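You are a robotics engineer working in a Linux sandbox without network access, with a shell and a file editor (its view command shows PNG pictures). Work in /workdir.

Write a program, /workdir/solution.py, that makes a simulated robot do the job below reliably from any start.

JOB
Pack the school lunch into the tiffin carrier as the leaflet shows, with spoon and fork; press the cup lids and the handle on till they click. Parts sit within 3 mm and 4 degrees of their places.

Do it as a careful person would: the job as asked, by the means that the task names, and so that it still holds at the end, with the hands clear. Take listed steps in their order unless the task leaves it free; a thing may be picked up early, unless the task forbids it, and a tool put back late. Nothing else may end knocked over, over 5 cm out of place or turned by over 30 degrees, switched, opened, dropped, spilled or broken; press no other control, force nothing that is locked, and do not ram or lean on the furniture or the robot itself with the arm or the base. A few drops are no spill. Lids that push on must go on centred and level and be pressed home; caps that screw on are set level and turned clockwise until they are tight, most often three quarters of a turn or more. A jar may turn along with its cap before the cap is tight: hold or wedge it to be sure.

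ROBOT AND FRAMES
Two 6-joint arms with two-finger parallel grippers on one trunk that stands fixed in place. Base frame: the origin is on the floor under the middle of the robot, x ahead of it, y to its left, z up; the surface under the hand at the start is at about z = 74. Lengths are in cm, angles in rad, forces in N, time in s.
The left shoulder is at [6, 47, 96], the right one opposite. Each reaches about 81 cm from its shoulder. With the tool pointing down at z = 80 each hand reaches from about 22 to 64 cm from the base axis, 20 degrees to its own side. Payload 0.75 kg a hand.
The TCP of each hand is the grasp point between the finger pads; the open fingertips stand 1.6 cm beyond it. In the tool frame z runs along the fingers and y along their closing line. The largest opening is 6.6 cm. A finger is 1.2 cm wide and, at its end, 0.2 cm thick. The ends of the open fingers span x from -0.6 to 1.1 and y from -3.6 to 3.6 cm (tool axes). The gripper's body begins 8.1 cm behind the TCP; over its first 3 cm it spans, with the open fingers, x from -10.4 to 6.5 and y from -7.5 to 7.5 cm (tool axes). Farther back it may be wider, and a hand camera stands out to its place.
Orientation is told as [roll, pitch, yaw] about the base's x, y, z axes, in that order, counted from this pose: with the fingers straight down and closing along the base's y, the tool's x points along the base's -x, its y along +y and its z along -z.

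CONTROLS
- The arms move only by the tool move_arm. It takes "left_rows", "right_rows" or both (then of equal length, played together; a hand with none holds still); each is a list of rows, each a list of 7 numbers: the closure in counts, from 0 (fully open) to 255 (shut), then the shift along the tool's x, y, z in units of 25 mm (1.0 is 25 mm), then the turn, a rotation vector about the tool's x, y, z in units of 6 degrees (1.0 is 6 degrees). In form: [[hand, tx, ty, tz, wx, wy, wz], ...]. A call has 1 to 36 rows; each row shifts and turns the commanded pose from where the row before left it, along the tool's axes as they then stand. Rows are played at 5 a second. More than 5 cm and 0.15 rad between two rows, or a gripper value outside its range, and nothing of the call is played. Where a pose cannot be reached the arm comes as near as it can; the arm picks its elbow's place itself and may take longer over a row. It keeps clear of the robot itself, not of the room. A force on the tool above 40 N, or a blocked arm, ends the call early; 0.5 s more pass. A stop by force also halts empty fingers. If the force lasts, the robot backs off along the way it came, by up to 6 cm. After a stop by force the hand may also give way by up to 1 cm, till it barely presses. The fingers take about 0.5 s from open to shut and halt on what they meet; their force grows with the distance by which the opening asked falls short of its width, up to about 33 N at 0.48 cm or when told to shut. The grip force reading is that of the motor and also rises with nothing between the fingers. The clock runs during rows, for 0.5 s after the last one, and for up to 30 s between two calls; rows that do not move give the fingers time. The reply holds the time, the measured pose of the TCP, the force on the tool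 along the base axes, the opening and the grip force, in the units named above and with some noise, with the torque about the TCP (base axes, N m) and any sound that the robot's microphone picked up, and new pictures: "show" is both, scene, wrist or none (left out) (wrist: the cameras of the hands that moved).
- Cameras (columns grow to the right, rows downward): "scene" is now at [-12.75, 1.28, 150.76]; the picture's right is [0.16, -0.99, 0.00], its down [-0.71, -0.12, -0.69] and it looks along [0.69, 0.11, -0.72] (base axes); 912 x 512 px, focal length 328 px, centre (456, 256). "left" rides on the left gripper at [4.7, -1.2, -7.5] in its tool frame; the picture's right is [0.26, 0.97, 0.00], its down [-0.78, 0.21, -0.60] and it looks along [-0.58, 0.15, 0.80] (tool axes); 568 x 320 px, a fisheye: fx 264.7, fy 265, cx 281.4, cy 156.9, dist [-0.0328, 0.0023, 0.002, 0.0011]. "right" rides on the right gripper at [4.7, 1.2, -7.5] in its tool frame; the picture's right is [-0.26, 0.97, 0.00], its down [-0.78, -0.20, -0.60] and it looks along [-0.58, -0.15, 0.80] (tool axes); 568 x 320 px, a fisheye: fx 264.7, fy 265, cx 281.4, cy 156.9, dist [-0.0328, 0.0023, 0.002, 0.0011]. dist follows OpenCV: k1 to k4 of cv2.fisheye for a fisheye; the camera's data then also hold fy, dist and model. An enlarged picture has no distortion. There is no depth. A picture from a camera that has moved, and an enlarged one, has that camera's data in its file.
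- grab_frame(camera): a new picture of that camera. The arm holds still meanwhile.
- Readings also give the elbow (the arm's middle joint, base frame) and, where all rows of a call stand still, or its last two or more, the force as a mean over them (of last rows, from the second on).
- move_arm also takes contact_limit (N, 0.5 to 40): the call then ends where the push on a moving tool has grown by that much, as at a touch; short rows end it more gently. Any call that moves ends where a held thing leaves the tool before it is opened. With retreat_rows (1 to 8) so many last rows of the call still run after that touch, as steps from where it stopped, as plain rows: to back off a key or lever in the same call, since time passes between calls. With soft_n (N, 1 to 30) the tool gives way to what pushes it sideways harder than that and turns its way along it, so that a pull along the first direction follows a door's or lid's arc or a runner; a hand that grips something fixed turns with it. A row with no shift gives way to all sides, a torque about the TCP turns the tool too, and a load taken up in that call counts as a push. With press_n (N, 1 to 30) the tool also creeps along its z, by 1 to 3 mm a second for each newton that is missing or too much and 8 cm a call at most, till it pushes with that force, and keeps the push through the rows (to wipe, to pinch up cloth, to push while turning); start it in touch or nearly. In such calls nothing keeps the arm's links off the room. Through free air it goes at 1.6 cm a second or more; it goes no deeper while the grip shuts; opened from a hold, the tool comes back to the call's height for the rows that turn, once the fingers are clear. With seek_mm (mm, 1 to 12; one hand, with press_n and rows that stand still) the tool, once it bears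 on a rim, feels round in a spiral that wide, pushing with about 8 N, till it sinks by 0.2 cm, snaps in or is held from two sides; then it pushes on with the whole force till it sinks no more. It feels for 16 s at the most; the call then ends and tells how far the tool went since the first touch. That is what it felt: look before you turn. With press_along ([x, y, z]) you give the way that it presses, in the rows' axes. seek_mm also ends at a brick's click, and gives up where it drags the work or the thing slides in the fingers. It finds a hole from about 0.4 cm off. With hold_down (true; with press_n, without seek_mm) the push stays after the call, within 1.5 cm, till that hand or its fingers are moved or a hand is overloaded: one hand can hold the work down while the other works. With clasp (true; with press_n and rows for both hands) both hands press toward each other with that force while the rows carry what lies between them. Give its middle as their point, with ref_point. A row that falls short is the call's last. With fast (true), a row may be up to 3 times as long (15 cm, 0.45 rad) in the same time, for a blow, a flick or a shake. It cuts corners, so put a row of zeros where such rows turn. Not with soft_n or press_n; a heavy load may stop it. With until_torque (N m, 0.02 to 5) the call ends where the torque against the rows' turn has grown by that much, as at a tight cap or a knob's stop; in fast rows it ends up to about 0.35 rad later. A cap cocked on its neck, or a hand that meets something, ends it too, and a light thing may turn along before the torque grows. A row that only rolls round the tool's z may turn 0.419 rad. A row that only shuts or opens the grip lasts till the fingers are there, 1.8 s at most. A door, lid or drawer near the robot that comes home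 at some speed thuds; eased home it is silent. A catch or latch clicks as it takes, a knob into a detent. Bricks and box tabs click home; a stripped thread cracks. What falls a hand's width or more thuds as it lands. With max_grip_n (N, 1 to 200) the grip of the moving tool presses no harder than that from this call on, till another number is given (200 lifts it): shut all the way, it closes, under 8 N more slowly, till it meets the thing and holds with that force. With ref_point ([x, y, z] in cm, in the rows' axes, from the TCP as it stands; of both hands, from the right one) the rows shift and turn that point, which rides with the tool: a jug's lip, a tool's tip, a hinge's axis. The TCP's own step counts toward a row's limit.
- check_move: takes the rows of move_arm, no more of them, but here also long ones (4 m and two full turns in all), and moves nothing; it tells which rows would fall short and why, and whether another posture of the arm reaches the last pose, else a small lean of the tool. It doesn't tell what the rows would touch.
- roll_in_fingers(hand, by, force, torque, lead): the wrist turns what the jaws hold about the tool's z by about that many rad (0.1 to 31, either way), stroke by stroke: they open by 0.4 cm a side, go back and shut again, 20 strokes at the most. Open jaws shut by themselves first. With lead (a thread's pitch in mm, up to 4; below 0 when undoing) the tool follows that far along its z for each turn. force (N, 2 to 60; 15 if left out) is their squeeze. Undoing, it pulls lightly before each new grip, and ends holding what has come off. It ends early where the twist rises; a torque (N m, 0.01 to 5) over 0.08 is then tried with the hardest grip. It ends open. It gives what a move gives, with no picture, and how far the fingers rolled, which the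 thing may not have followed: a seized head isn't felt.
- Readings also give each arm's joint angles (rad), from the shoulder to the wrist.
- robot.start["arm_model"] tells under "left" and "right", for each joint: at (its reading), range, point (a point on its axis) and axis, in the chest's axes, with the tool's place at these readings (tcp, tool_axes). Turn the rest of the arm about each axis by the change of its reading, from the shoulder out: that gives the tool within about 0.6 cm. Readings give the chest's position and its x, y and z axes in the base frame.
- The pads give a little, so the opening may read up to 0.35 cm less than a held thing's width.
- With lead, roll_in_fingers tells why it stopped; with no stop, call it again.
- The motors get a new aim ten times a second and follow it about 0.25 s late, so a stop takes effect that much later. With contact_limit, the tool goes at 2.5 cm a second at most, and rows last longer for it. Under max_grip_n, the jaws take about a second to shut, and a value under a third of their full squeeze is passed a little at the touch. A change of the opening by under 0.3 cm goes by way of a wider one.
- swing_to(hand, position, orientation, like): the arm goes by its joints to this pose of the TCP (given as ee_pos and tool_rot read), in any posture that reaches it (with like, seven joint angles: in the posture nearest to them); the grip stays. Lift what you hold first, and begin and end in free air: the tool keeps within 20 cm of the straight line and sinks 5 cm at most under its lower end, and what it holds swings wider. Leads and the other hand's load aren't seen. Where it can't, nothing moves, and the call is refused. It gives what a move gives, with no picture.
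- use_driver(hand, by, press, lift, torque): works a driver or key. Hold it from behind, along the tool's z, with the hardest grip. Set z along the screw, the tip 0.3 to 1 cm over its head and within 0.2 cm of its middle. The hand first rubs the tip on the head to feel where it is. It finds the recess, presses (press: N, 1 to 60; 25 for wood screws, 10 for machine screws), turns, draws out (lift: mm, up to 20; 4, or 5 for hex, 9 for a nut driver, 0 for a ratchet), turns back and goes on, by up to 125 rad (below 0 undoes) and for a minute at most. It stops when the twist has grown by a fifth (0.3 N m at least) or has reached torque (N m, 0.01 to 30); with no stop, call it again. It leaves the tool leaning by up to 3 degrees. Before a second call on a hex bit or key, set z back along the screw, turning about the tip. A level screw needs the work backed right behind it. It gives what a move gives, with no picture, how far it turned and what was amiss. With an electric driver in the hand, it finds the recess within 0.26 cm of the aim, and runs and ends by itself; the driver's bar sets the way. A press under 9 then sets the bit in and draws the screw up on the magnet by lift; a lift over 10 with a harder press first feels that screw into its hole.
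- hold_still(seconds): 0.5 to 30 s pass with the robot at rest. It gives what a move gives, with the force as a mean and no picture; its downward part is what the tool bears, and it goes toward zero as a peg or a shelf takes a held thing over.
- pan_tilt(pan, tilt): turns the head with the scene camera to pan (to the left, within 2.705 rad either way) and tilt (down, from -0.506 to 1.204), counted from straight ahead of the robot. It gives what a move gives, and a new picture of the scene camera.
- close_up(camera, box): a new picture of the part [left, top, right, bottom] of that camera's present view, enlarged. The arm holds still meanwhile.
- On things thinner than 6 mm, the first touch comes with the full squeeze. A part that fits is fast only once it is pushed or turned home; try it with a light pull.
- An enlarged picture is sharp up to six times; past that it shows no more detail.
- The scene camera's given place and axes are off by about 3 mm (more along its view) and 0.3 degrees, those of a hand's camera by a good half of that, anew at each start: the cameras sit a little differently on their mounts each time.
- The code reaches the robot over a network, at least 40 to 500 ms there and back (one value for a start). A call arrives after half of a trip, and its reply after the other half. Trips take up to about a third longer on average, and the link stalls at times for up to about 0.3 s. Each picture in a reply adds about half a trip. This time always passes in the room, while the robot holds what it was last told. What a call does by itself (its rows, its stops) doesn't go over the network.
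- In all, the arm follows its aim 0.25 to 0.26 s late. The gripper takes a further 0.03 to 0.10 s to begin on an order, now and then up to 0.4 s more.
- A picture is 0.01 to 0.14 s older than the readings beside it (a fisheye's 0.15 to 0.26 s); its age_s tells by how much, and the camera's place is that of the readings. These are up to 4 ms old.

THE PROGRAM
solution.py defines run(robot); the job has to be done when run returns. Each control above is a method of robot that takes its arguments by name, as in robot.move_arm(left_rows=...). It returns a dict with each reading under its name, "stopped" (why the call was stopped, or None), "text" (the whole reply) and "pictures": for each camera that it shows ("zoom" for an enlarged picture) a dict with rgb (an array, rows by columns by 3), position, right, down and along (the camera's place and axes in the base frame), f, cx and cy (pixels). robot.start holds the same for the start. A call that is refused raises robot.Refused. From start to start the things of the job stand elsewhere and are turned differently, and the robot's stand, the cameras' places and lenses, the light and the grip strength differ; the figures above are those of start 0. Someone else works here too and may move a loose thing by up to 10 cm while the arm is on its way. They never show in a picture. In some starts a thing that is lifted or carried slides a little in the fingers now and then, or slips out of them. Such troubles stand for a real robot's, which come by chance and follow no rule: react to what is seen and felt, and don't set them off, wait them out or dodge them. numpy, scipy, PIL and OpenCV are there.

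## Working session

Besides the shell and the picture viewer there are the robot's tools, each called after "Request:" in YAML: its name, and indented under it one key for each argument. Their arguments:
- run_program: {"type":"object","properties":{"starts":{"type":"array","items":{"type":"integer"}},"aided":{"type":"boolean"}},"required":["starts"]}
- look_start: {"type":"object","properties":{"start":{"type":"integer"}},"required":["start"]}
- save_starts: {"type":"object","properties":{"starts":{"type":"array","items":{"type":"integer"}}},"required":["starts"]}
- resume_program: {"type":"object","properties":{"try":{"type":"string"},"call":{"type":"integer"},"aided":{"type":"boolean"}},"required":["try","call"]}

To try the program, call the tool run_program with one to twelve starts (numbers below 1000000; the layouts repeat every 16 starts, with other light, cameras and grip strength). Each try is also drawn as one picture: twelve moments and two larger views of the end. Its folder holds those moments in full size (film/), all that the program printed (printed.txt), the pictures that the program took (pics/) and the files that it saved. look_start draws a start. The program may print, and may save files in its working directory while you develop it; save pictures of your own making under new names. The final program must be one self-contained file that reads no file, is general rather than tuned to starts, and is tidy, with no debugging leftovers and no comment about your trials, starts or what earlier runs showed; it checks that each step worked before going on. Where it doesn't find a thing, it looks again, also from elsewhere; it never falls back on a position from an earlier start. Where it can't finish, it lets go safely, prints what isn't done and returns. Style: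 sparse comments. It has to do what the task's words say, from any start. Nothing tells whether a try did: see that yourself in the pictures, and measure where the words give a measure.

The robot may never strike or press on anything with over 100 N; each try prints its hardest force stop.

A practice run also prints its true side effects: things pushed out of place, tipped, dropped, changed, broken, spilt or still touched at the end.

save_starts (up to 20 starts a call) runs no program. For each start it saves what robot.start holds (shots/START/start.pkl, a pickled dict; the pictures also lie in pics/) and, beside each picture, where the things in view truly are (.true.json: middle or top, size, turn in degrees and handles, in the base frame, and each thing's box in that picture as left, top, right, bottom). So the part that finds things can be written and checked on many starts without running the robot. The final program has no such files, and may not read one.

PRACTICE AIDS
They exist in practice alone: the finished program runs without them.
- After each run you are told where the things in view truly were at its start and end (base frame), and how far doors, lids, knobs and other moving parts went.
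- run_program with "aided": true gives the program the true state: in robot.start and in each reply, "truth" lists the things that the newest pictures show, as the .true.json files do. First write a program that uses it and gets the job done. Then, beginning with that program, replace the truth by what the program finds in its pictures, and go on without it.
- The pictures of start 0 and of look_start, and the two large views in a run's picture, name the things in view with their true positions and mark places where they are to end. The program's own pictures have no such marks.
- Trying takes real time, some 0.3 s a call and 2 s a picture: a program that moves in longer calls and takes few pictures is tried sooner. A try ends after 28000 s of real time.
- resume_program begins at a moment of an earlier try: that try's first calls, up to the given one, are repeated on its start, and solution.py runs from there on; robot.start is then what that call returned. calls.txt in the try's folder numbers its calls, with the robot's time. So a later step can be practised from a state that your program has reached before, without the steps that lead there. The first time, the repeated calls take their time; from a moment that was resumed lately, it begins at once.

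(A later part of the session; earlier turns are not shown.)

View /workdir/pics/a.png

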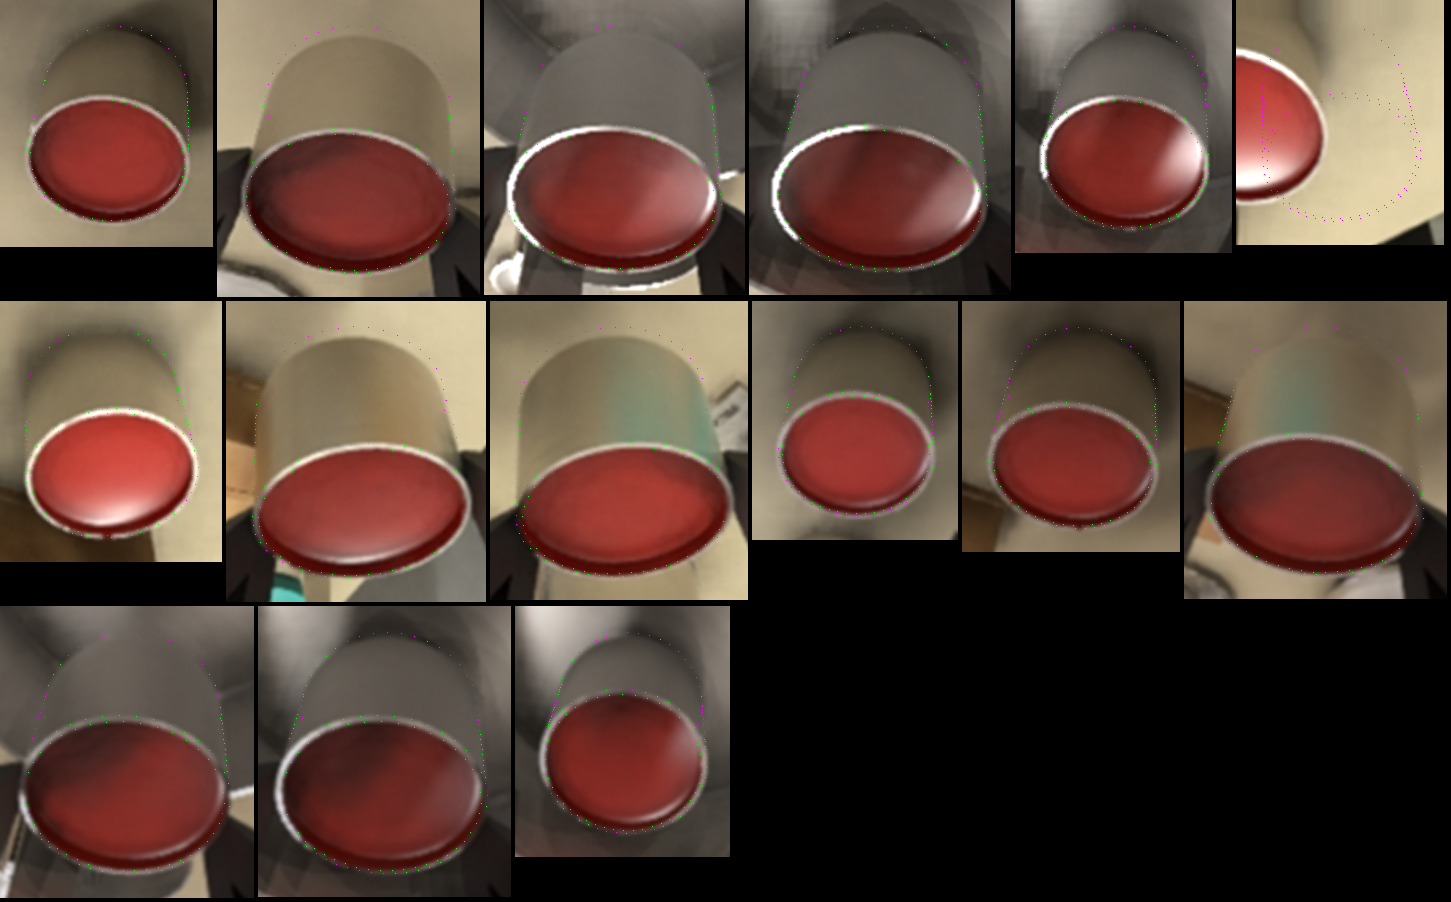

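```bash
cd /workdir; ls; wc -l src/*.py; ls runs | tail -5; cat build.py; cat dev/harness.py
```

```text
build.py
dev
mont.py
pics
runs
shots
solution.py
src
start0
  109 src/a_geom.py
  252 src/b_shapes.py
  273 src/c_arm.py
  275 src/d_vision.py
  151 src/e_find.py
  151 src/f_world.py
  255 src/g_plan.py
  461 src/h_job.py
 1927 total
015_start4
015_start6
016_start12
016_start3
016_start6
import glob,sys,json
src=''.join(open(f).read() for f in sorted(glob.glob('/workdir/src/*.py')))
if sys.argv[1:2]!=['final']:
    src+=open('/workdir/dev/harness.py').read()
    json.dump(eval('dict(%s)'%','.join(sys.argv[1:])),open('/workdir/dev/cfg.json','w'))
open('/workdir/solution.py','w').write(src); compile(src,'s','exec')


# ================================================================ development harness
import json, os, pickle, time, traceback, sys, builtins
from PIL import Image
np.set_printoptions(linewidth=200, suppress=True, precision=2)
CFG = json.load(open('/workdir/dev/cfg.json'))
class D: n=0; t=0; pic=0; job=None; log=[]; truth={}; f=None; base=0; ck=0
def say(*a):
    D.f.write('%4d %6.1f ' % (D.n, D.t) + ' '.join(str(x) for x in a) + '\n'); D.f.flush()
def print(*a): say('PRINT',*a); builtins.print(*a)
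class Rec:
    def __init__(s, robot): s.r=robot; s.start=robot.start; s.Refused=robot.Refused
    def __getattr__(s, name):
        def f(**k):
            r=getattr(s.r,name)(**k); D.n+=1; D.t=r.get('t',D.t)
            D.log.append((D.n,name,k,{a:b for a,b in r.items() if a not in('pictures','truth')}))
            if r.get('truth'): D.truth=r['truth']
            odd=[l for l in r['text'].splitlines() if not l.startswith(('t:','left_','right_','chest','head pan','left joints','right joints')) and 'times; it has' not in l and l.strip() and l!='taken']
            if r.get('stopped') or odd: say('REPLY',name,r.get('stopped'),' / '.join(odd)[:400])
            return r
        return f
def fmt(T): x=untwist(T); return '[%.2f %.2f %.2f | %.1f %.1f %.1f]'%(*x[:3],*np.degrees(x[3:]))
def overlay(view,things,others,margin=45):
    im=np.clip(cv2.cvtColor(view.hsv,cv2.COLOR_HSV2RGB)*255,0,255).astype(np.uint8); allp=[]
    for t in things:
        m=view.outline(t,others)
        if len(m)==0: continue
        P,u,n=view.normals(t.pose,m); o,s=view.peaks(u,n,m[:,9:],3); ok=((s>.2)&(abs(o)<np.maximum(1.1,.06*view.f/view.depth(P))[:,None])).any(1); allp.append(u)
        for p,g in zip(u,ok): im[int(p[1]+.5),int(p[0]+.5):int(p[0]+.5)+2]=(0,255,0) if g else (255,0,255)
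    if allp and view.size[0]>900:
        u=np.vstack(allp); a=max(int(u[:,0].min())-margin,0); im=im[:,a:int(u[:,0].max())+margin]
    return np.pad(im,((0,max(0,512-im.shape[0])),(0,0),(0,0)))[:512]
def wrap_method(cls,name,before=None,after=None):
    old=getattr(cls,name)
    def new(self,*a,**k):
        c=before(self,*a,**k) if before else None
        r=old(self,*a,**k)
        if after: after(self,r,c,*a,**k)
        return r
    setattr(cls,name,new)
class P(pickle.Pickler):
    def persistent_id(s,o):
        if isinstance(o,Shape): return ('shape',[k for k,v in SHAPES.items() if v is o][0])
        if isinstance(o,Solid): return ('solid',o.planes,o.corners)
        if isinstance(o,(Grip,Entry)): return ('tuple',type(o).__name__,tuple(o))
        if isinstance(o,type) and o.__name__ in globals() and globals()[o.__name__] is o and o.__module__==Job.__module__: return ('cls',o.__name__)
def _prefit(w,arm,views,groups,*a,**k):
    if CFG.get('dump',1):
        P(open('f%04d.pkl'%D.n,'wb'),protocol=1).dump(dict(side=arm.side,views=[dict(call=v.call,state=v.state,blockers=v.blockers,owner=v.owner) for v in views],groups=groups,things=w.things,a=a,truth=D.truth,tool=arm.pose()))
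def _fit(w,r,c,arm,views,groups,*a,**k):
    D.pic+=1; name='f%04d'%D.n
    Image.fromarray(np.hstack([overlay(v,[t for g in groups for t in g.things],w.things) for v in views])).save(name+'.jpg',quality=88)
    G=groups if len(groups)<7 else [g for g in groups if g.count>=25 and (g.support<.45 or np.abs(g.errors[:2]).max()>.25)]
    say('  fit',name,'cam',fmt(twist(views[0].owner.errors)),*['%s %.2f/%d %s'%(g.things[0].kind,g.support,g.count,fmt(twist(g.errors))) for g in G])
wrap_method(World,'fit',_prefit,_fit)
wrap_method(View,'__init__',lambda v,*a,**k:setattr(v,'call',D.n))
def _settle(arm,r,n0,T,point=(0,0,0),**k):
    m=arm.miss(T,point); say('  settle',r,D.n-n0,'[%.2f %.2f %.2f | %.1f %.1f %.1f]'%(*m[:3],*np.degrees(m[3:])))
wrap_method(Arm,'settle',lambda *a,**k:D.n,_settle)
def _move(arm,r,c,T,*a,**k):
    m=arm.miss(T); say('  move z%.1f'%(T[2,3]-TABLE),'[%.2f %.2f %.2f | %.1f %.1f %.1f]'%(*m[:3],*np.degrees(m[3:])),'F',arm.reading('force'))
wrap_method(Arm,'move',None,_move)
wrap_method(Arm,'send',None,lambda arm,r,c,*a,**k:arm.push and say('  push',arm.push,arm.pose()[:3,3],'F',arm.reading('force'),'gap',arm.gap))
wrap_method(Arm,'shut',None,lambda arm,r,c,*a:say('  shut',arm.gap,arm.reading('finger_force')))
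wrap_method(Hands,'take',lambda j,arm,t,h,*a:say('TAKE',arm.side,t.kind,t.pose[:3,3],'lean %.0f w %.1f/%.1f'%(np.degrees(np.pi-lean_of(h.tool)),h.width,h.wide)),lambda j,r,c,arm,t,h,*a:say('  grip off',fmt(arm.grip@h.tool),'gap',arm.gap))
wrap_method(Hands,'put',lambda j,arm,p,w:say('PUT',arm.load.kind,p.pose[:3,3],'way',np.array(w)))
wrap_method(Hands,'lower',None,lambda j,r,c,arm,p,w,ab,aside:say('  lower',r,aside))
def _inspect(j,r,c,arm,p):
    say('PLACED',p.kind,p.filled,'try',p.tries)
def _err(pl,r,c,t):
    if sys._getframe(2).f_code.co_name in('inspect','lower'): say('  error',t.kind,(inv(pl.pose)@t.pose)[:3,3],'aside %.2f h %.2f lean %.1f yaw %.1f'%(*r[:2],*np.degrees(r[2:])))
wrap_method(Place,'error',None,_err)
wrap_method(Job,'inspect',None,_inspect)
wrap_method(World,'find_again',lambda w,t,v:t.pose,lambda w,r,c,t,v:say('FIND',t.kind,r,c[:3,3],'->',t.pose[:3,3]))
TN={'tiffin carrier frame':'frame','tiffin carrier lid':'lid','boiled egg half':'egg','sweet rice fritter':'fritter','tiffin spoon':'spoon','tiffin fork':'fork','carrier handle':'handle'}
def tell_truth(job):
    if not D.truth: return
    T=D.truth; F=[t for t in T if 'frame' in t['name']]
    if not F: return
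    f=job.world.frame(); F=F[0]; y0=yaw_of(f.pose); y=y0+wrap(np.radians(F['yaw'])-y0,np.pi); Q=inv(flat(*F['centre'][:2],TABLE,y)); o=['frame %s yaw %.1f tilt %.1f mine %s %.1f'%(F['centre'],F['yaw'],F['tilt'],f.pose[:2,3],np.degrees(y0))]
    T=sorted([t for t in T if t is not F and np.hypot(*apply(Q,t['centre'])[:2])<9],key=lambda t:-t['centre'][2])
    for t in T[:5]:
        o.append('%s %s z%s yaw %.0f tilt %.0f'%(TN.get(t['name'],t['name']),apply(Q,t['centre'])[:2],np.array(t['foot_top_z'])-TABLE,np.degrees(wrap(np.radians(t['yaw'])-y)),t['tilt']))
    say('TRUTH',' | '.join(o))
def checkpoint(job):
    tell_truth(job)
    rob,w=job.link.robot,job.world; job.link.robot=None; now=job.link.now; job.link.now={k:v for k,v in now.items() if k!='pictures'}
    keep=w.whole.hsv,w.whole.lab,w.whole.filled; w.whole.hsv=w.whole.lab=w.whole.filled=None
    P(open('ck_%d.pkl'%D.n,'wb'),protocol=1).dump((job,D.n)); job.link.robot=rob; job.link.now=now; w.whole.hsv,w.whole.lab,w.whole.filled=keep
    pickle.dump(D.log,open('log.pkl','wb'))
    say('CHECKPOINT',D.n,'done',sum(p.filled for p in job.places),'cpu %.0f'%time.process_time(),time.strftime('%H:%M'),'MB',__import__('resource').getrusage(0).ru_maxrss//1024)
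def restore(path):
    class U(pickle.Unpickler):
        def persistent_load(s,p):
            if p[0]=='solid': o=Solid.__new__(Solid); o.planes,o.corners=p[1:]; return o
            return SHAPES[p[1]] if p[0]=='shape' else globals()[p[1]](*p[2]) if p[0]=='tuple' else globals()[p[1]]
    return U(open(path,'rb')).load()
def _begin(j,r,c):
    for a in j.arms: say('calib',a.side,np.degrees(a.errors[:6]),a.errors[6:9],a.errors[12:15])
    say(' '.join('%s(%.1f,%.1f,%.0f)'%(t.kind,*t.pose[:2,3],np.degrees(yaw_of(t.pose))) for t in j.world.things))
wrap_method(Job,'begin',None,_begin)
wrap_method(World,'survey',None,lambda w,r,c,v:(any(map(w.lacking,COUNTS)) or D.n<8) and say('survey lacking',[k for k in COUNTS if w.lacking(k)],'cpu %.0f'%time.process_time(),' '.join('%s %.2f'%(t.kind[:4],t.score) for t in w.things)))
def run(robot):
    D.f=open('log.txt','w'); rec=Rec(robot); job=None
    try:
        try:
            if CFG.get('resume'):
                job,D.n=restore(CFG['resume']); job.link.robot=rec; job.link.now=robot.start
                if CFG.get('script'): exec(open(CFG['script']).read(),{**globals(),'job':job})
            else:
                job=Job(rec); job.begin(); checkpoint(job); job.prepare()
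            while job.next_place() and job.places.index(job.next_place())<CFG.get('stop',99) and time.process_time()<CFG.get('cpu',1500):
                job.pack(job.next_place()); checkpoint(job)
        except (Trouble,GiveUp) as why: print('Stopping:',why)
        if CFG.get('stop',99)>90: job.finish()
        print('left:',[p.kind for p in job.places if not p.filled])
        if D.truth: job.world.scene(apply(job.world.frame().pose,UP*10),3); tell_truth(job)
    except BaseException:
        say(traceback.format_exc()[-1500:]); builtins.print(traceback.format_exc()[-300:])
    pickle.dump(D.log,open('log.pkl','wb'))
```

```bash
cd /workdir; cat src/h_job.py
```

```text
# ---------------------------------------------------------------- handling

PARKED = {"left": (25, 58, 112), "right": (30, -35, 105)}
# Poses from which a hand's camera sees the table: place, yaw, and lean about the base's y and x.
LOOKOUTS = {"left": [(27, 45, 100, -0.5, -0.6, -0.1), (54, 32, 99, 1.8, 0.6, -0.4), (54, 29, 102, 1.7, -0.6, -0.3),
                     (47, 19, 100, 1.2, 0.6, 0.3), (44, 26, 99, -1.6, -0.4, -0.4), (45, 43, 100, -2.0, 0.6, -0.5),
                     (44, 15, 100, -2.0, 0.5, 0.4), (27, 9, 100, -0.3, -0.5, 0.4)],
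            "right": [(32, -9, 99, 0.1, -0.5, 0.2), (48, -14, 103, -0.3, 0.6, 0.5), (36, -14, 100, 1.4, 0.0, 0.5),
                      (30, 2, 102, 2.3, -0.6, 0.1), (31, -13, 100, 1.8, 0.6, -0.4), (28, -20, 100, 2.5, -0.4, -0.3)]}
# Offsets at which a part that lands on a rim feels for its opening.
FEELERS = (0, 0), (0, 0), (0.15, 0), (-0.15, 0), (0, 0.18), (0, -0.18), (0.17, 0.17), (-0.17, -0.17), (0.17, -0.17), (-0.17, 0.17)
GRIP_SPREAD = np.array([0.15, 0.1, 0.15, 0.012, 0.02, 0.012])
PUSHES = 8, 14, 20, 26, 32


class Hands:
    """Taking things and putting them down."""

    def __init__(self, robot):
        self.link = Link(robot)
        self.arms = self.left, self.right = Arm(self.link, "left"), Arm(self.link, "right")
        self.world = World(self.link, self.arms)

    def travel(self, arm, T):
        goal, space = arm.joints(T), Space(self.world, arm)
        routes = (space.route(goal, arm.gap, margin) for margin in (1.4, 0.6, 0.2) if goal is not None)
        route = next(filter(None, routes), None)
        if not route:
            raise Trouble(f"there is no free way for the {arm.side} arm")
        arm.way_out = []
        arm.follow(route[0], np.clip(1.5 * route[1], 0.8, 3.5))
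        arm.nudge = np.eye(4)

    def park(self, arm):
        T = flat(*PARKED[arm.side]) @ DOWN
        if np.linalg.norm(arm.pose()[:3, 3] - T[:3, 3]) > 6:
            self.travel(arm, T)

    def lookouts(self, arm):
        """Takes the hand to each of its lookouts that is free."""
        for x, y, z, yaw, pitch, roll in LOOKOUTS[arm.side]:
            T = flat(x, y, z, yaw) @ turn(1, pitch) @ turn(0, roll) @ DOWN
            if arm.joints(T) is not None and Space(self.world, arm).room(arm.joints(T), arm.gap) > 2:
                self.travel(arm, T)
                yield

    def take(self, arm, thing, hold, lift=CRUISE):
        world = self.world
        self.travel(arm, hold.approach(thing.pose)[0])
        arm.open(hold.wide)
        if world.refresh(arm, [world.hand(arm), world.scene()]) or thing.lost:
            raise Trouble("something has been moved")
        aloft, near, _ = hold.approach(thing.pose)
        arm.way_out, arm.hold = [aloft], hold
        if np.linalg.norm(untwist(inv(arm.pose()) @ near)[:3]) > 0.5:
            arm.move(near)
        views, group = world.close_views(arm, thing), world.standing(thing)
        world.fit(arm, views, [group], 0.2)
        if group.count >= SEEN and not still_there(views, group, world.things):
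            group.undo()
            thing.lost = True
            raise Trouble(f"the {thing.kind} is not where it was")
        _, near, on = hold.approach(thing.pose)
        arm.way_out.append(near)
        arm.settle(near, close=0.15, height=0.4, lean=0.03, yaw=0.03)
        arm.move(on, 1.0, False)
        if arm.miss(on)[2] < -0.6:
            raise Trouble(f"the fingers met something at the {thing.kind}")
        arm.settle(on, close=0.12, height=0.12, lean=0.025, yaw=0.025, tries=3)
        arm.shut(hold.grip.force)
        if abs(arm.gap - hold.width) > 0.55:
            raise Trouble(f"the {thing.kind} is not between the fingers")
        arm.load, arm.grip, thing.packed = thing, inv(arm.pose()) @ thing.pose, False
        arm.grip[1, 3] = inv(hold.tool)[1, 3]
        arm.way_out = [shift(z=lift) @ on]
        arm.move(arm.way_out[0])
        self.sight(arm)

    def sight(self, arm, about=(), reach=0.5):
        """Measures how the load sits in the fingers, and where the things about it are."""
        world, load = self.world, arm.load
        world.loads()
        views = world.close_views(arm, load)
        for doubt, reach in ((1, reach), (4, 0.7), (8, 1.4)):
            held = Loose([load], GRIP_SPREAD * doubt, arm.pose())
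            groups = [world.standing(thing, 0.12 * doubt) for thing in about]
            world.fit(arm, views, [held, *groups], reach)
            slid = np.abs(held.errors / held.spread).max() > 2.5
            if not slid and all(group.support > 0.5 or group.count < SEEN for group in (held, *groups)):
                return
        for group in groups:
            if group.support < 0.35 and group.count >= SEEN:
                group.undo()
                group.things[0].lost = True
                raise Trouble(f"the {group.things[0].kind} is not where it was")
        if held.support < 0.25:
            raise Slipped(f"the {load.kind} is not in the fingers")

    def bring(self, arm, pose, point=(0, 0, 0), **limits):
        """Takes the load straight to a pose, with care for where its `point` is."""
        T = arm.carrying(pose)
        if np.abs(arm.miss(T)[:3]).max() > 0.3:
            arm.move(T, 1.0)
        arm.settle(T, apply(arm.grip, point), **limits)

    def way_in(self, arm, place):
        hold = copy.copy(arm.hold)
        change = untwist(arm.grip @ hold.tool)
        if np.linalg.norm(change[:3]) > 0.25 or np.linalg.norm(change[3:]) > 0.07:
            hold.tool = inv(arm.grip)
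        return next(filter(None, (place.best(Space(self.world, arm, give=give), hold)[1] for give in (0, 0.15))), None)

    def put(self, arm, place, way):
        world, thing, entry = self.world, arm.load, place.entry
        about = list(dict.fromkeys([world.frame(), place.anchor()])) if place.anchor else []
        if place.error(thing)[0] > 1:
            self.travel(arm, arm.carrying(place.way(*way)[0]))
            if not about and world.refresh(arm, [world.hand(arm), world.scene()]):
                raise Trouble("something has been moved")
            self.sight(arm, about)
            for pose in place.way(*way)[:-1]:
                self.bring(arm, pose, close=0.12, height=0.25)
        arm.way_out = [arm.carrying(place.way(*way)[-2])]
        for aside in FEELERS:
            if self.lower(arm, place, way, about, aside):
                break
        else:
            raise Trouble(f"the {thing.kind} does not go into its place")
        if entry.clicks:
            arm.shut(200)
            self.push(arm, thing, arm.grip[:3, 3])
        world.loads()
        place.thing, thing.packed, arm.load = thing, bool(about), None
        thing.pose = level(place.way(*way)[-1]) @ shift(z=-way[2])
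        arm.way_out = [arm.pose(arm.goal) @ shift(z=-arm.hold.back)]
        arm.open(arm.gap + arm.hold.grip.loose + 0.2)
        arm.move(arm.way_out.pop(), 1.0)

    def lower(self, arm, place, way, about, aside):
        """Lowers the load into its place; lifts it again and tells so if it lands on a rim."""
        entry = place.entry

        def pose(z):
            return shift(*place.pose[:3, :3] @ (*aside, z)) @ place.way(*way[:2], 0)[-1]

        def descend(z, speed):
            T = arm.carrying(pose(z))
            arm.move(T, speed, False)
            return z - arm.miss(T, arm.grip[:3, 3])[2]

        hover = max(entry.guide + 0.35, way[2] + 0.7)
        if about:
            self.bring(arm, pose(hover), close=0.15, height=0.25)
            self.sight(arm, about, 0.25)
        if entry.guide:
            self.bring(arm, pose(hover), close=0.07, yaw=0.012 if entry.guide > 1 else 0.025)
        if entry.guide > 1:
            reached = descend(entry.guide - 0.9, 0.4)
            self.sight(arm, about, 0.4)
            _, height, lean, _ = place.error(arm.load)
            if max(reached, height) > entry.guide - 0.45 or lean > 0.06:
                arm.move(shift(z=1.4) @ arm.pose(arm.goal))
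                return False
        if about and not entry.guide:
            self.bring(arm, pose(way[2] + 0.05), close=0.08, height=0.12, yaw=0.025, tries=3)
        elif descend(way[2] - 0.25 * (not way[2]), 0.5) > 0.35 and entry.side:
            arm.move(arm.carrying(pose(hover)))
            return False
        return True

    def push(self, arm, thing, point):
        """Pushes down, harder and harder, till the thing clicks home."""
        for arm.push, arm.push_point in itertools.product(PUSHES, [point]):
            if "click" in self.link.heard:
                break
            arm.send([arm.command(arm.goal)])
        arm.push = 0
        arm.send([arm.command(arm.goal)])
        thing.clicked = "click" in self.link.heard

    def press(self, arm, thing):
        """Presses a thing home with the fingertips."""
        space, top = Space(self.world, arm, [thing]), level(thing.pose) @ shift(z=thing.shape.height)
        tools = [top @ turn(2, np.radians(yaw)) @ turn(1, lean) @ DOWN @ shift(-0.27, 0, -TIP) for yaw in AROUND for lean in (0, -0.2, 0.2)]
        mark, T = max(((space.ease([(T, 0), (shift(z=3) @ T, 0)]) + T[2, 2] * -10, T) for T in tools), key=first)
        if mark == NO:
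            raise Trouble(f"the {thing.kind} can't be reached to press it")
        arm.shut(200)
        self.travel(arm, shift(z=3) @ T)
        arm.way_out = [shift(z=3) @ T]
        arm.move(shift(z=0.5) @ T)
        arm.settle(shift(z=0.5) @ T, (0.27, 0, TIP))
        self.link.heard = ""
        arm.move(shift(z=-0.3) @ T, 0.4, False)
        self.push(arm, thing, (0.27, 0, TIP))
        arm.move(arm.way_out.pop())

    def free_spots(self, thing):
        """Free spots on the table, the handiest first."""
        others = [other for other in self.world.things if other is not thing]
        dots = np.vstack([self.world.clutter] + [other.dots() for other in others])
        spots = np.stack(np.meshgrid(np.arange(30, 62.0), np.arange(-8, 58.0)), -1).reshape(-1, 2)
        room = np.minimum(cKDTree(dots[:, :2]).query(spots)[0], spots[:, 0] - 26) - thing.shape.radius
        for tray in self.world.all("tray"):
            room[tray.shape.hull.distance(apply(inv(tray.pose), np.c_[spots, np.full(len(spots), TABLE + 0.4)])) < 0] = 0
        reach = np.linalg.norm(spots - self.left.shoulder[:2], axis=1)
        marks = np.minimum(room, 4) - 0.25 * np.maximum(reach - 48, 0) - 0.05 * np.linalg.norm(spots - thing.pose[:2, 3], axis=1)
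        chosen = []
        for i in np.argsort(-marks):
            if room[i] > 1 and all(np.linalg.norm(spots[i] - spot) > 4 for spot in chosen):
                chosen.append(spots[i])
        return chosen[:14]

    def set_down(self, arm):
        for spot in self.free_spots(arm.load):
            for yaw in np.arange(0, np.pi, np.pi / 4):
                place = Place(arm.load.kind, flat(*spot, yaw=yaw))
                way = self.way_in(arm, place)
                if way:
                    return self.put(arm, place, way)
        raise GiveUp(f"there is no room to set the {arm.load.kind} down")

    def relay(self, thing, place):
        """Sets a thing down where the left hand can take it to its place."""
        best, marks = (NO,), {}
        spaces = {arm: Space(self.world, arm, [thing]) for arm in self.arms}
        takers = [arm for arm in self.arms if choose_hold(spaces[arm], thing)[1]]
        yaws = np.arange(0, 2 * np.pi / thing.shape.turns, np.pi / 4) if thing.shape.turns else [0]
        for tried, spot in enumerate(self.free_spots(thing) if takers else []):
            for yaw in yaws:
                stop = Place(thing.kind, flat(*spot, yaw=yaw))
                onward = choose_hold(spaces[self.left], thing, place, stop.pose, marks=marks)[0]
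                for arm in takers if onward > best[0] else []:
                    mark, hold = choose_hold(spaces[arm], thing, stop)
                    best = max(best, (mark + onward, arm, hold, stop), key=first)
            if tried >= 2 and best[0] > NO:
                break
        if best[0] == NO:
            raise GiveUp(f"the {thing.kind} is out of reach")
        _, arm, hold, stop = best
        if arm is self.right:
            self.park(self.left)
        self.take(arm, thing, hold)
        way = self.way_in(arm, stop)
        if not way:
            raise Trouble(f"the {thing.kind} sits badly in the fingers")
        self.put(arm, stop, way)
        self.park(self.right)

    def back_off(self, arm, slipped):
        """Gets the hand out of a tight spot, and gives up a load that is gone."""
        arm.push = 0
        if arm.load and (slipped or arm.gap < arm.hold.width - 0.7):
            self.world.loads()
            arm.load.lost, arm.load = True, None
        if arm.way_out and not arm.load and arm.hold:
            arm.open(max(arm.gap, arm.hold.width + arm.hold.grip.loose))
        while arm.way_out:
            arm.move(arm.way_out.pop(), 1.0, False)
        arm.anchor()


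# ---------------------------------------------------------------- the job

STACKED, CAPPED = Entry(1.2, 5.0, 0.6), Entry(3.0, 0, 0.6, clicks=True)
DROPPED, SLOTTED = Entry(5.5, drops=(0, 0.3, 0.6, 1.0, 1.4, 1.8)), Entry(5.8, 0, 5.0, (0, 0.6, 1.2, 2.0))
# What goes where in the frame, in the leaflet's order; the frame's x runs through its posts.
LEAFLET = [("noodle tin", (0, 0, 0.4), STACKED),
           *(("egg", (0, y, 3.2), Entry(3.3, drops=(0, 0.3))) for y in (2.5, -2.5)),
           ("plain tin", (0, 0, 5.4), STACKED),
           ("sauce cup", (2.73, 0, 6.2), Entry(5.5)), ("stew cup", (-2.73, 0, 6.2), Entry(5.5)),
           *[("cup lid", (0, 0, CAP_SEAT), CAPPED)] * 2,
           ("divided tin", (0, 0, 10.4), STACKED),
           *(("fritter", (x, y, 11.2), DROPPED) for y in (2.18, -2.18) for x in (2.18, -2.18)),
           ("lid", (0, 0, 15.4), STACKED),
           ("handle", (0, 0, 18.2), Entry(2.3, 0, 1.5, clicks=True)),
           ("spoon", (-POCKET, 0, 8.5), SLOTTED), ("fork", (POCKET, 0, 8.5), SLOTTED)]
TRIES = 8


class Job(Hands):
    def __init__(self, robot):
        super().__init__(robot)
        self.places = [Place(kind, shift(*offset), self.world.frame, entry) for kind, offset, entry in LEAFLET]
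        cups, caps = ([place for place in self.places if place.kind.endswith(end)] for end in ("cup", "cup lid"))
        for cup, cap in zip(cups, caps):
            cap.anchor = cup.content

    def begin(self):
        """Finds the things, and measures the errors of the arms and cameras on them."""
        world = self.world
        for arm in self.arms[::-1]:
            arm.swing(arm.joints(flat(*PARKED[arm.side]) @ DOWN))
        world.turn_head()
        views = [world.scene()]
        world.survey(views)
        for focus in itertools.product((36, 58), (-5, 22, 48), [TABLE]):
            if any(map(world.lacking, COUNTS)):
                world.survey([world.scene(np.array(focus), 4)])
        world.clutter = clutter(world.whole, world.things)
        for arm in self.arms[::-1]:
            own = [world.hand(arm, calibrated=False) for _ in self.lookouts(arm)]
            calibrate_roughly(arm, own, world.things)
            views += own
            self.park(self.right)
        adjust(views, [world.standing(thing, 1.0) for thing in world.things], cameras=[world.head, *self.arms], reach=0.8)
        for view in views[1:]:
            world.survey([view])
        missing = [kind for kind in COUNTS if world.lacking(kind) and kind != "tray"]
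        if missing:
            raise GiveUp(f"I can't find: {', '.join(missing)}")
        world.sort_cutlery(views)
        frame = world.frame()
        frame.pose = flat(*frame.pose[:3, 3], wrap(yaw_of(frame.pose) + np.pi / 4, np.pi) - np.pi / 4)

    def search(self):
        """Looks for the lost things: from the head, then from the hands."""
        world = self.world

        def look(views):
            return all([world.find_again(thing, views) for thing in world.things if thing.lost])
        if not any(thing.lost for thing in world.things) or look([world.scene()]):
            return
        for arm in self.arms:
            self.park(arm)
        if look([world.scene()]) or look([world.scene(apply(world.frame().pose, UP * 8), 4)]):
            return
        for arm in self.arms:
            if any(look([world.hand(arm)]) for _ in self.lookouts(arm)):
                return self.park(self.right)
            self.park(arm)
        needed = [thing.kind for thing in world.things if thing.lost and thing.kind not in ("tray", "stand")]
        if needed:
            raise GiveUp(f"I can't find: {', '.join(needed)}")
        for thing in world.things:
            thing.lost = False

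    def shut_in(self):
        """A thing beside the frame that the growing stack would put out of reach, and its place."""
        world = self.world
        for i, place in enumerate(self.places):
            stack = [Thing(lower.kind, lower.pose).dots() for lower in self.places[:i] if lower.entry.side]
            for thing in world.all(place.kind):
                if stack and apart(thing.pose, world.frame().pose) < 20:
                    spaces = [Space(world, arm, [thing], stack) for arm in self.arms]
                    if not any(choose_hold(space, thing)[1] for space in spaces):
                        return thing, place

    def fill(self, place):
        world, arm = self.world, self.left
        if arm.load and arm.load is not place.thing:
            self.set_down(arm)
        if not arm.load:
            used = [other.thing for other in self.places if other is not place]
            things = [place.thing] if place.thing else [thing for thing in world.all(place.kind) if thing not in used]
            inside = bool(place.thing) and place.error(place.thing)[0] < 1
            lift = place.entry.rise if inside and place.entry.guide else CRUISE
            choices = [(*choose_hold(Space(world, arm, [thing]), thing, place, lift=lift), thing) for thing in things]
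            _, hold, thing = max(choices, key=first)
            if not hold:
                return self.relay(thing, place)
            self.take(arm, thing, hold, lift)
            place.thing = thing
        way = self.way_in(arm, place)
        if not way:
            return self.set_down(arm)
        self.link.heard = ""
        self.put(arm, place, way)
        place.filled = True
        self.inspect(arm, place)

    def inspect(self, arm, place):
        """Measures the part just placed and its neighbours in the open tin; what is off is to be placed again."""
        world, thing = self.world, place.thing
        tin = world.open_tin()
        checked = [other for other in self.places if other is place or tin and other.filled and other.thing in world.things
                   and 0.4 < other.pose[2, 3] - tin.pose[2, 3] < 3]
        thing.packed = False
        groups = [world.standing(world.frame(), 0.1)] + [seated(other.thing, other.entry) for other in checked]
        views = world.close_views(arm, thing)
        world.fit(arm, views, groups, 0.5)
        thing.packed = True
        for other, group in zip(checked, groups[1:]):
            aside, height, lean, yaw = other.error(other.thing)
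            if group.count >= SEEN and group.support < 0.4:
                group.undo()
                other.filled, other.thing.lost = False, True
            elif other.entry.guide:
                other.filled = other.entry.clicks or height < 0.25 and lean < 0.04
            elif group.count >= SEEN and other.tries < TRIES - 2:
                other.filled = aside < 0.25 and max(lean, yaw) < 0.06
        if place.filled and place.entry.clicks:
            if not thing.clicked:
                self.press(arm, thing)
            place.filled = thing.clicked
        if place.filled and place.entry.guide:
            thing.pose = place.pose @ turn(2, yaw_of(inv(place.pose) @ thing.pose))
        if place.filled and place.kind == "cup lid":
            cup = place.anchor()
            cup.kind, cup.shape = "closed cup", SHAPES["closed cup"]
            world.things.remove(thing)

    def attempt(self, step, *arguments):
        try:
            self.search()
            step(*arguments)
        except Trouble as trouble:
            print(f"Trying again: {trouble}.")
            self.recover(trouble)

    def recover(self, trouble):
        for _ in range(3):
            try:
                for arm in self.arms:
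                    self.back_off(arm, isinstance(trouble, Slipped))
                if self.right.load:
                    self.set_down(self.right)
                return self.park(self.right)
            except Trouble as more:
                trouble = more

    def prepare(self):
        for _ in range(3):
            shut_in = self.shut_in()
            if not shut_in:
                break
            self.attempt(self.relay, *shut_in)

    def next_place(self):
        return next((place for place in self.places if not place.filled), None)

    def pack(self, place):
        place.tries += 1
        if place.tries > TRIES:
            raise GiveUp(f"the {place.kind} does not get to its place")
        self.attempt(self.fill, place)

    def finish(self):
        for arm in self.arms:
            try:
                if arm.load:
                    self.set_down(arm)
                self.park(arm)
            except (Trouble, GiveUp) as why:
                print(f"The {arm.side} hand is not clear: {why}.")


def run(robot):
    job = Job(robot)
    try:
        job.begin()
        job.prepare()
        while job.next_place():
            job.pack(job.next_place())
    except (Trouble, GiveUp) as why:
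        print(f"Stopping: {why}.")
    job.finish()
    left = [place.kind for place in job.places if not place.filled]
    print(f"Not packed: {', '.join(left)}." if left else "The lunch is packed.")
```

```bash
cd /workdir; cat src/a_geom.py src/b_shapes.py
```

```text
"""Packs the tiffin carrier as its leaflet shows. Lengths are in cm, angles in rad; poses are 4 x 4 matrices."""
import copy
import functools
import itertools
import re
from typing import NamedTuple

import cv2
import numpy as np
from scipy.ndimage import binary_erosion
from scipy.optimize import least_squares
from scipy.spatial import ConvexHull, cKDTree
from scipy.spatial.transform import Rotation

TABLE = 74.0
DOWN = np.diag([-1.0, 1.0, -1.0, 1.0])
UP = np.array([0.0, 0.0, 1.0])


class Trouble(Exception):
    """A step that did not work and may be tried again."""


class Stopped(Trouble):
    """A move that the robot ended early."""


class Slipped(Trouble):
    """A load that has left the fingers."""


class GiveUp(Exception):
    """A step that cannot be done."""


def shift(x=0.0, y=0.0, z=0.0):
    T = np.eye(4)
    T[:3, 3] = x, y, z
    return T


def turn(axis, angle):
    T = np.eye(4)
    i, j = (axis + 1) % 3, (axis + 2) % 3
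    T[i, i] = T[j, j] = np.cos(angle)
    T[j, i] = np.sin(angle)
    T[i, j] = -T[j, i]
    return T


def twist(x):
    """The pose for a shift and a rotation vector."""
    T = shift(*x[:3])
    T[:3, :3] = cv2.Rodrigues(np.array(x[3:6], float))[0]
    return T


def untwist(T):
    return np.r_[T[:3, 3], Rotation.from_matrix(T[:3, :3]).as_rotvec()]


def inv(T):
    out = np.eye(4)
    out[:3, :3] = T[:3, :3].T
    out[:3, 3] = -T[:3, :3].T @ T[:3, 3]
    return out


def apply(T, points):
    return np.asarray(points, float) @ T[:3, :3].T + T[:3, 3]


def flat(x, y, z=TABLE, yaw=0.0):
    return shift(x, y, z) @ turn(2, yaw)


def yaw_of(T):
    return np.arctan2(T[1, 0], T[0, 0])


def lean_of(T):
    return np.arccos(np.clip(T[2, 2], -1, 1))


def level(T):
    return flat(*T[:3, 3], yaw_of(T))


def wrap(angle, period=2 * np.pi):
    return (angle + period / 2) % period - period / 2


def unit(v):
    return v / (np.linalg.norm(v, axis=-1, keepdims=True) + 1e-12)


def apart(A, B):
    return np.linalg.norm(A[:2, 3] - B[:2, 3])


def first(items):
    return items[0]


def between(A, B, step=1.0, angle=0.08):
    """Poses on the straight way from A (left out) to B."""
    x = untwist(inv(A) @ B)
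    n = int(max(np.linalg.norm(x[:3]) / step, np.linalg.norm(x[3:]) / angle)) + 1
    return [A @ twist(x * i / n) for i in range(1, n)] + [B]


# ---------------------------------------------------------------- shapes

TIP = 1.6
FULL_GAP = 6.6
POST = 6.25
POCKET = 7.6
CAP_SEAT = 2.45
# How a thing's inside differs from its outside in Lab colour; zeros stand for any difference.
ANY, DARK, RED = (0, 0, 0), (-1, 0, 0), (0, 1, 0)
TEAL, BROWN, YELLOW = (0, -1.2, -0.6), (-0.2, 1.4, 0.2), (0, 0, 1)


def box(x0, x1, y0, y1, z0, z1):
    return np.array(list(itertools.product((x0, x1), (y0, y1), (z0, z1))), float)


def ring(r, z, n=16, wide=None):
    a = (np.arange(n) + 0.5) * 2 * np.pi / n
    return np.column_stack([r * np.cos(a), (wide or r) * np.sin(a), np.full(n, float(z))])


def segment(a, b, step):
    n = max(2, int(np.linalg.norm(np.subtract(b, a)) / step))
    return np.linspace(a, b, 2 * n + 1)[1::2]


class Solid:
    """Convex pieces, each given by its corners."""

    def __init__(self, pieces):
        faces = [np.unique(ConvexHull(piece).equations.round(4), axis=0) for piece in pieces]
        most = max(map(len, faces))
        self.planes = np.array([np.resize(f, (most, 4)) for f in faces], np.float32)
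        self.corners = np.vstack(pieces)

    def heights(self, points):
        return self.planes[..., :3] @ np.asarray(points, np.float32).T + self.planes[..., 3:]

    def distance(self, points):
        return self.heights(points).max(1).min(0)

    def hides(self, points, eye, grown):
        a, b = self.heights([eye]) - grown, self.heights(points) - grown
        cross = a / np.where(np.abs(a - b) < 1e-6, 1e-6, a - b)
        enter = np.where(a > 0, np.where(b < 0, cross, 2), 0).max(1)
        leave = np.where((a <= 0) & (b > 0), cross, 1).min(1)
        return (enter < leave).any(0)


class Shape:
    """A part: convex pieces, dots on its surface, and the edges and round skins that show in pictures."""

    def __init__(self, radius, height, turns, weight=0.3, floor=0.0):
        self.radius, self.height, self.turns, self.weight, self.floor = radius, height, turns, weight, floor
        self.pieces = []
        self.dots = np.zeros((0, 3))
        self.edges = np.zeros((0, 12))
        self.skins = np.zeros((0, 9))

    def fill(self, corners, dots):
        self.pieces.append(corners)
        self.dots = np.vstack([self.dots, dots])

    def edge(self, points, along, out, tone):
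        self.edges = np.vstack([self.edges, np.hstack(np.broadcast_arrays(points, unit(along), out, tone))])

    def skin(self, points, normals, tone):
        self.skins = np.vstack([self.skins, np.hstack(np.broadcast_arrays(points, unit(normals), tone))])

    def circle(self, r, z, tone=ANY, wide=None):
        points = ring(r, z, int(24 + 10 * r), wide)
        self.edge(points, np.roll(points, -1, 0) - np.roll(points, 1, 0), points * [1, 1, 0], tone)

    def line(self, *corners, step=0.4):
        for a, b in zip(corners, corners[1:]):
            self.edge(segment(a, b, step), np.subtract(b, a), UP, ANY)

    def oblong(self, x0, x1, y0, y1, z, step=0.25):
        self.line((x0, y0, z), (x1, y0, z), (x1, y1, z), (x0, y1, z), (x0, y0, z), step=step)

    def block(self, *bounds, marked=(), step=0.5):
        corners = box(*bounds)
        pairs = [(a, b) for a, b in itertools.combinations(corners, 2) if (a != b).sum() == 1]
        self.fill(corners, np.vstack([corners] + [segment(a, b, 0.6) for a, b in pairs]))
        for a, b in pairs:
            if np.argmax(a != b) in marked:
                self.line(a, b, step=step)

    def drum(self, r, z0, z1, tone=None, at=np.eye(4)):
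        levels = np.linspace(z0, z1, int((z1 - z0) / 1.2) + 2)
        dots = [ring(r, z, int(8 + r * (18 if z == z1 else 7))) for z in levels] + [ring(r / 2, z1, 12)]
        self.fill(apply(at, np.vstack([ring(r, z0), ring(r, z1)])), apply(at, np.vstack(dots)))
        if tone:
            points = np.vstack([ring(r, z, 90) for z in segment(z0 + 0.15, z1 - 0.15, 0.35)])
            self.skin(apply(at, points), points * [1, 1, 0] @ at[:3, :3].T, tone)

    def ball(self, size, z, tone):
        def sphere(n):
            height, angle = np.linspace(-1, 1, 2 * n + 1)[1::2], np.arange(n) * 2.39996
            across = np.sqrt(1 - height ** 2)
            return np.column_stack([across * np.cos(angle), across * np.sin(angle), height])
        self.fill(sphere(20) * size + UP * z, sphere(90) * size + UP * z)
        self.skin(sphere(1500) * size + UP * z, sphere(1500) / size, tone)

    def wall(self, r, z0, z1):
        self.drum(r, z0, z1)
        self.pieces.pop()
        self.dots = self.dots[:-12]
        rim = ring(r, 0)
        for pair in zip(rim, np.roll(rim, 1, 0)):
            self.pieces.append(np.array([p * k + UP * z for p in pair for k in (0.972, 1) for z in (z0, z1)]))

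    def finish(self):
        self.solid = Solid(self.pieces)
        self.corners = self.solid.corners[ConvexHull(self.solid.corners).vertices]
        self.hull = Solid([self.corners])
        return self


def tin_shape(turns, floor):
    tin = Shape(5.85, 5.6, turns, 1.3 * floor, floor)
    tin.wall(5.85, 0.6, 5.6)
    tin.drum(5.6, 0, floor)
    tin.circle(5.85, 5.6)
    tin.circle(5.7, 5.6)
    tin.circle(5.85, 0.6)
    return tin


def cup_shape():
    cup = Shape(2.2, 3.1, 0)
    cup.wall(2.2, 0, 3.1)
    cup.drum(2.1, 0, 2.6)
    cup.circle(2.2, 3.1)
    cup.circle(2.08, 3.1)
    return cup


def cap_shape(z):
    cap = Shape(2.5, z + 1.3, 0)
    cap.drum(2.5, z, z + 1.3, TEAL)
    cap.circle(2.5, z, TEAL)
    cap.circle(2.48, z + 1.25, TEAL)
    return cap


def cutlery_shape():
    piece = Shape(1.4, 13.0, 2)
    piece.block(-0.125, 0.125, -0.55, 0.55, 0, 8.8, marked=(2,), step=0.3)
    return piece


def make_shapes():
    frame = Shape(8.2, 19.7, 2)
    frame.wall(5.85, 0, 0.9)
    frame.circle(5.85, 0.9)
    frame.circle(5.55, 0.9)
    for side in (-1, 1):
        u, p = side * POST, side * POCKET
        frame.block(u - 0.15, u + 0.15, -0.9, 0.9, 0, 18.2, marked=(2,), step=0.8)
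        frame.block(u - 0.15, u + 0.15, -0.475, 0.475, 18.2, 19.7, marked=(2,), step=0.25)
        frame.block(p - 0.55, p + 0.55, -0.95, 0.95, 8.3, 13.5, marked=(2,), step=0.6)
        frame.oblong(p - 0.55, p + 0.55, -0.95, 0.95, 13.5)
        frame.oblong(p - 0.25, p + 0.25, -0.69, 0.69, 13.5)

    divided = tin_shape(4, 0.8)
    divided.block(-5.6, 5.6, -0.06, 0.06, 0.8, 2.6)
    divided.block(-0.06, 0.06, -5.6, 5.6, 0.8, 2.6)
    for side in (-0.06, 0.06):
        divided.line((-5.5, side, 2.6), (5.5, side, 2.6))
        divided.line((side, -5.5, 2.6), (side, 5.5, 2.6))

    lid = Shape(5.85, 2.8, 0, 0.8)
    lid.drum(5.85, 0, 0.8)
    lid.drum(3.0, 0.8, 1.3)
    lid.drum(1.3, 1.3, 2.8)
    lid.circle(5.85, 0.7)
    lid.circle(1.28, 2.8)

    egg = Shape(2.55, 1.9, 2)
    egg.fill(np.vstack([ring(2.55, 1.9, 12, 2.05), ring(1.3, 0.2, 12, 1.05)]),
             np.vstack([ring(2.55, 1.9, 50, 2.05), ring(2.1, 0.9, 20, 1.7), ring(1.2, 1.9, 8)]))
    egg.circle(2.55, 1.9, wide=2.05)
    egg.circle(1.27, 1.92, YELLOW)

    fritter = Shape(1.75, 2.9, 0)
    fritter.ball(np.array([1.75, 1.75, 1.45]), 1.45, BROWN)

    closed = cap_shape(CAP_SEAT)
    closed.drum(2.2, 0, CAP_SEAT)

    handle = Shape(7.0, 4.8, 2)
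    handle.block(-6.9, 6.9, -1.3, 1.3, 0, 0.4)
    handle.oblong(-6.9, 6.9, -1.3, 1.3, 0.4, step=0.35)
    handle.drum(0.8, -3.3, 3.3, DARK, shift(z=4.0) @ turn(1, np.pi / 2))
    for side in (-1, 1):
        handle.oblong(side * POST - 0.275, side * POST + 0.275, -0.64, 0.64, 0.4, step=0.15)
        handle.block(side * 4.4 - 0.25, side * 4.4 + 0.25, -0.25, 0.25, 0.4, 4.1)

    spoon = cutlery_shape()
    spoon.ball(np.array([0.25, 1.4, 2.1]), 10.9, ANY)

    fork = cutlery_shape()
    fork.block(-0.125, 0.125, -1.1, 1.1, 9.6, 13.0, marked=(2,), step=0.3)

    stand = Shape(6.0, 3.6, 2)
    stand.block(-2.35, 2.35, -5.5, 5.5, 0, 3.6, marked=(0, 1))

    tray = Shape(12.0, 0.9, 2)
    for side in (-1, 1):
        tray.block(-9.8, 9.8, side * 6.7 - 0.25, side * 6.7 + 0.25, 0, 0.8)
        tray.block(side * 10.5 - 0.25, side * 10.5 + 0.25, -6.0, 6.0, 0, 0.8)
        tray.line((-8.5, side * 6.97, 0.7), (8.5, side * 6.97, 0.7))
        tray.line((side * 10.8, -4.8, 0.7), (side * 10.8, 4.8, 0.7))

    shapes = {"frame": frame, "noodle tin": tin_shape(0, 2.8), "plain tin": tin_shape(0, 0.8), "divided tin": divided,
              "lid": lid, "egg": egg, "fritter": fritter, "stew cup": cup_shape(), "sauce cup": cup_shape(),
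              "cup lid": cap_shape(0), "closed cup": closed, "handle": handle, "spoon": spoon, "fork": fork, "stand": stand, "tray": tray}
    return {kind: shape.finish() for kind, shape in shapes.items()}


SHAPES = make_shapes()


@functools.lru_cache(None)
def hand_solid(sign, gap, pieces=None):
    """The two fingers, then the gripper's body, cameras and wrist, in the tool frame."""
    finger = np.vstack([box(-0.35, 0.9, 0, 0.2, TIP, TIP), box(-2.5, 2.55, 0.35, 2.7, -3.7, -3.7),
                        box(-3.0, 3.0, 0.45, 2.8, -5.1, -5.1), box(-2.2, 2.2, 0.45, 2.8, -7.4, -7.4)]) + [0, gap / 2, 0]
    depth_camera = np.vstack([box(-11.2, -7.0, -2.4, 2.4, -9.4, -9.4), box(-11.3, -5.8, -2.4, 2.4, -11.5, -11.5),
                              box(-10.5, -5.8, -2.4, 2.4, -13.4, -13.4)])
    rail = np.vstack([box(-2.2, 2.2, -7.5, 7.5, -10.2, -7.4), box(-3.7, 3.2, -2.5, 2.5, -10.2, -7.9)])
    return Solid([finger, finger * [1, -1, 1], rail,
                  box(3.0, 6.5, sign * 1.2 - 1, sign * 1.2 + 1, -9.3, -7.0), depth_camera,
                  box(-7.0, 2.0, -2.3, 2.3, -13.6, -10.0), box(-3.0, 3.0, -2.8, 2.8, -22.0, -13.6)][:pieces])


LIMB = Solid([box(-3, 3, -3, 3, -31, 2)])
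LIMB_DOTS = np.vstack([ring(4, z, 8) for z in range(-30, 3, 3)])


class Thing:
    def __init__(self, kind, pose):
        self.kind, self.pose = kind, pose
        self.shape = SHAPES[kind]
        self.packed = self.lost = self.clicked = False
        self.score = 1.0

    def dots(self):
        return apply(self.pose, self.shape.dots)
```

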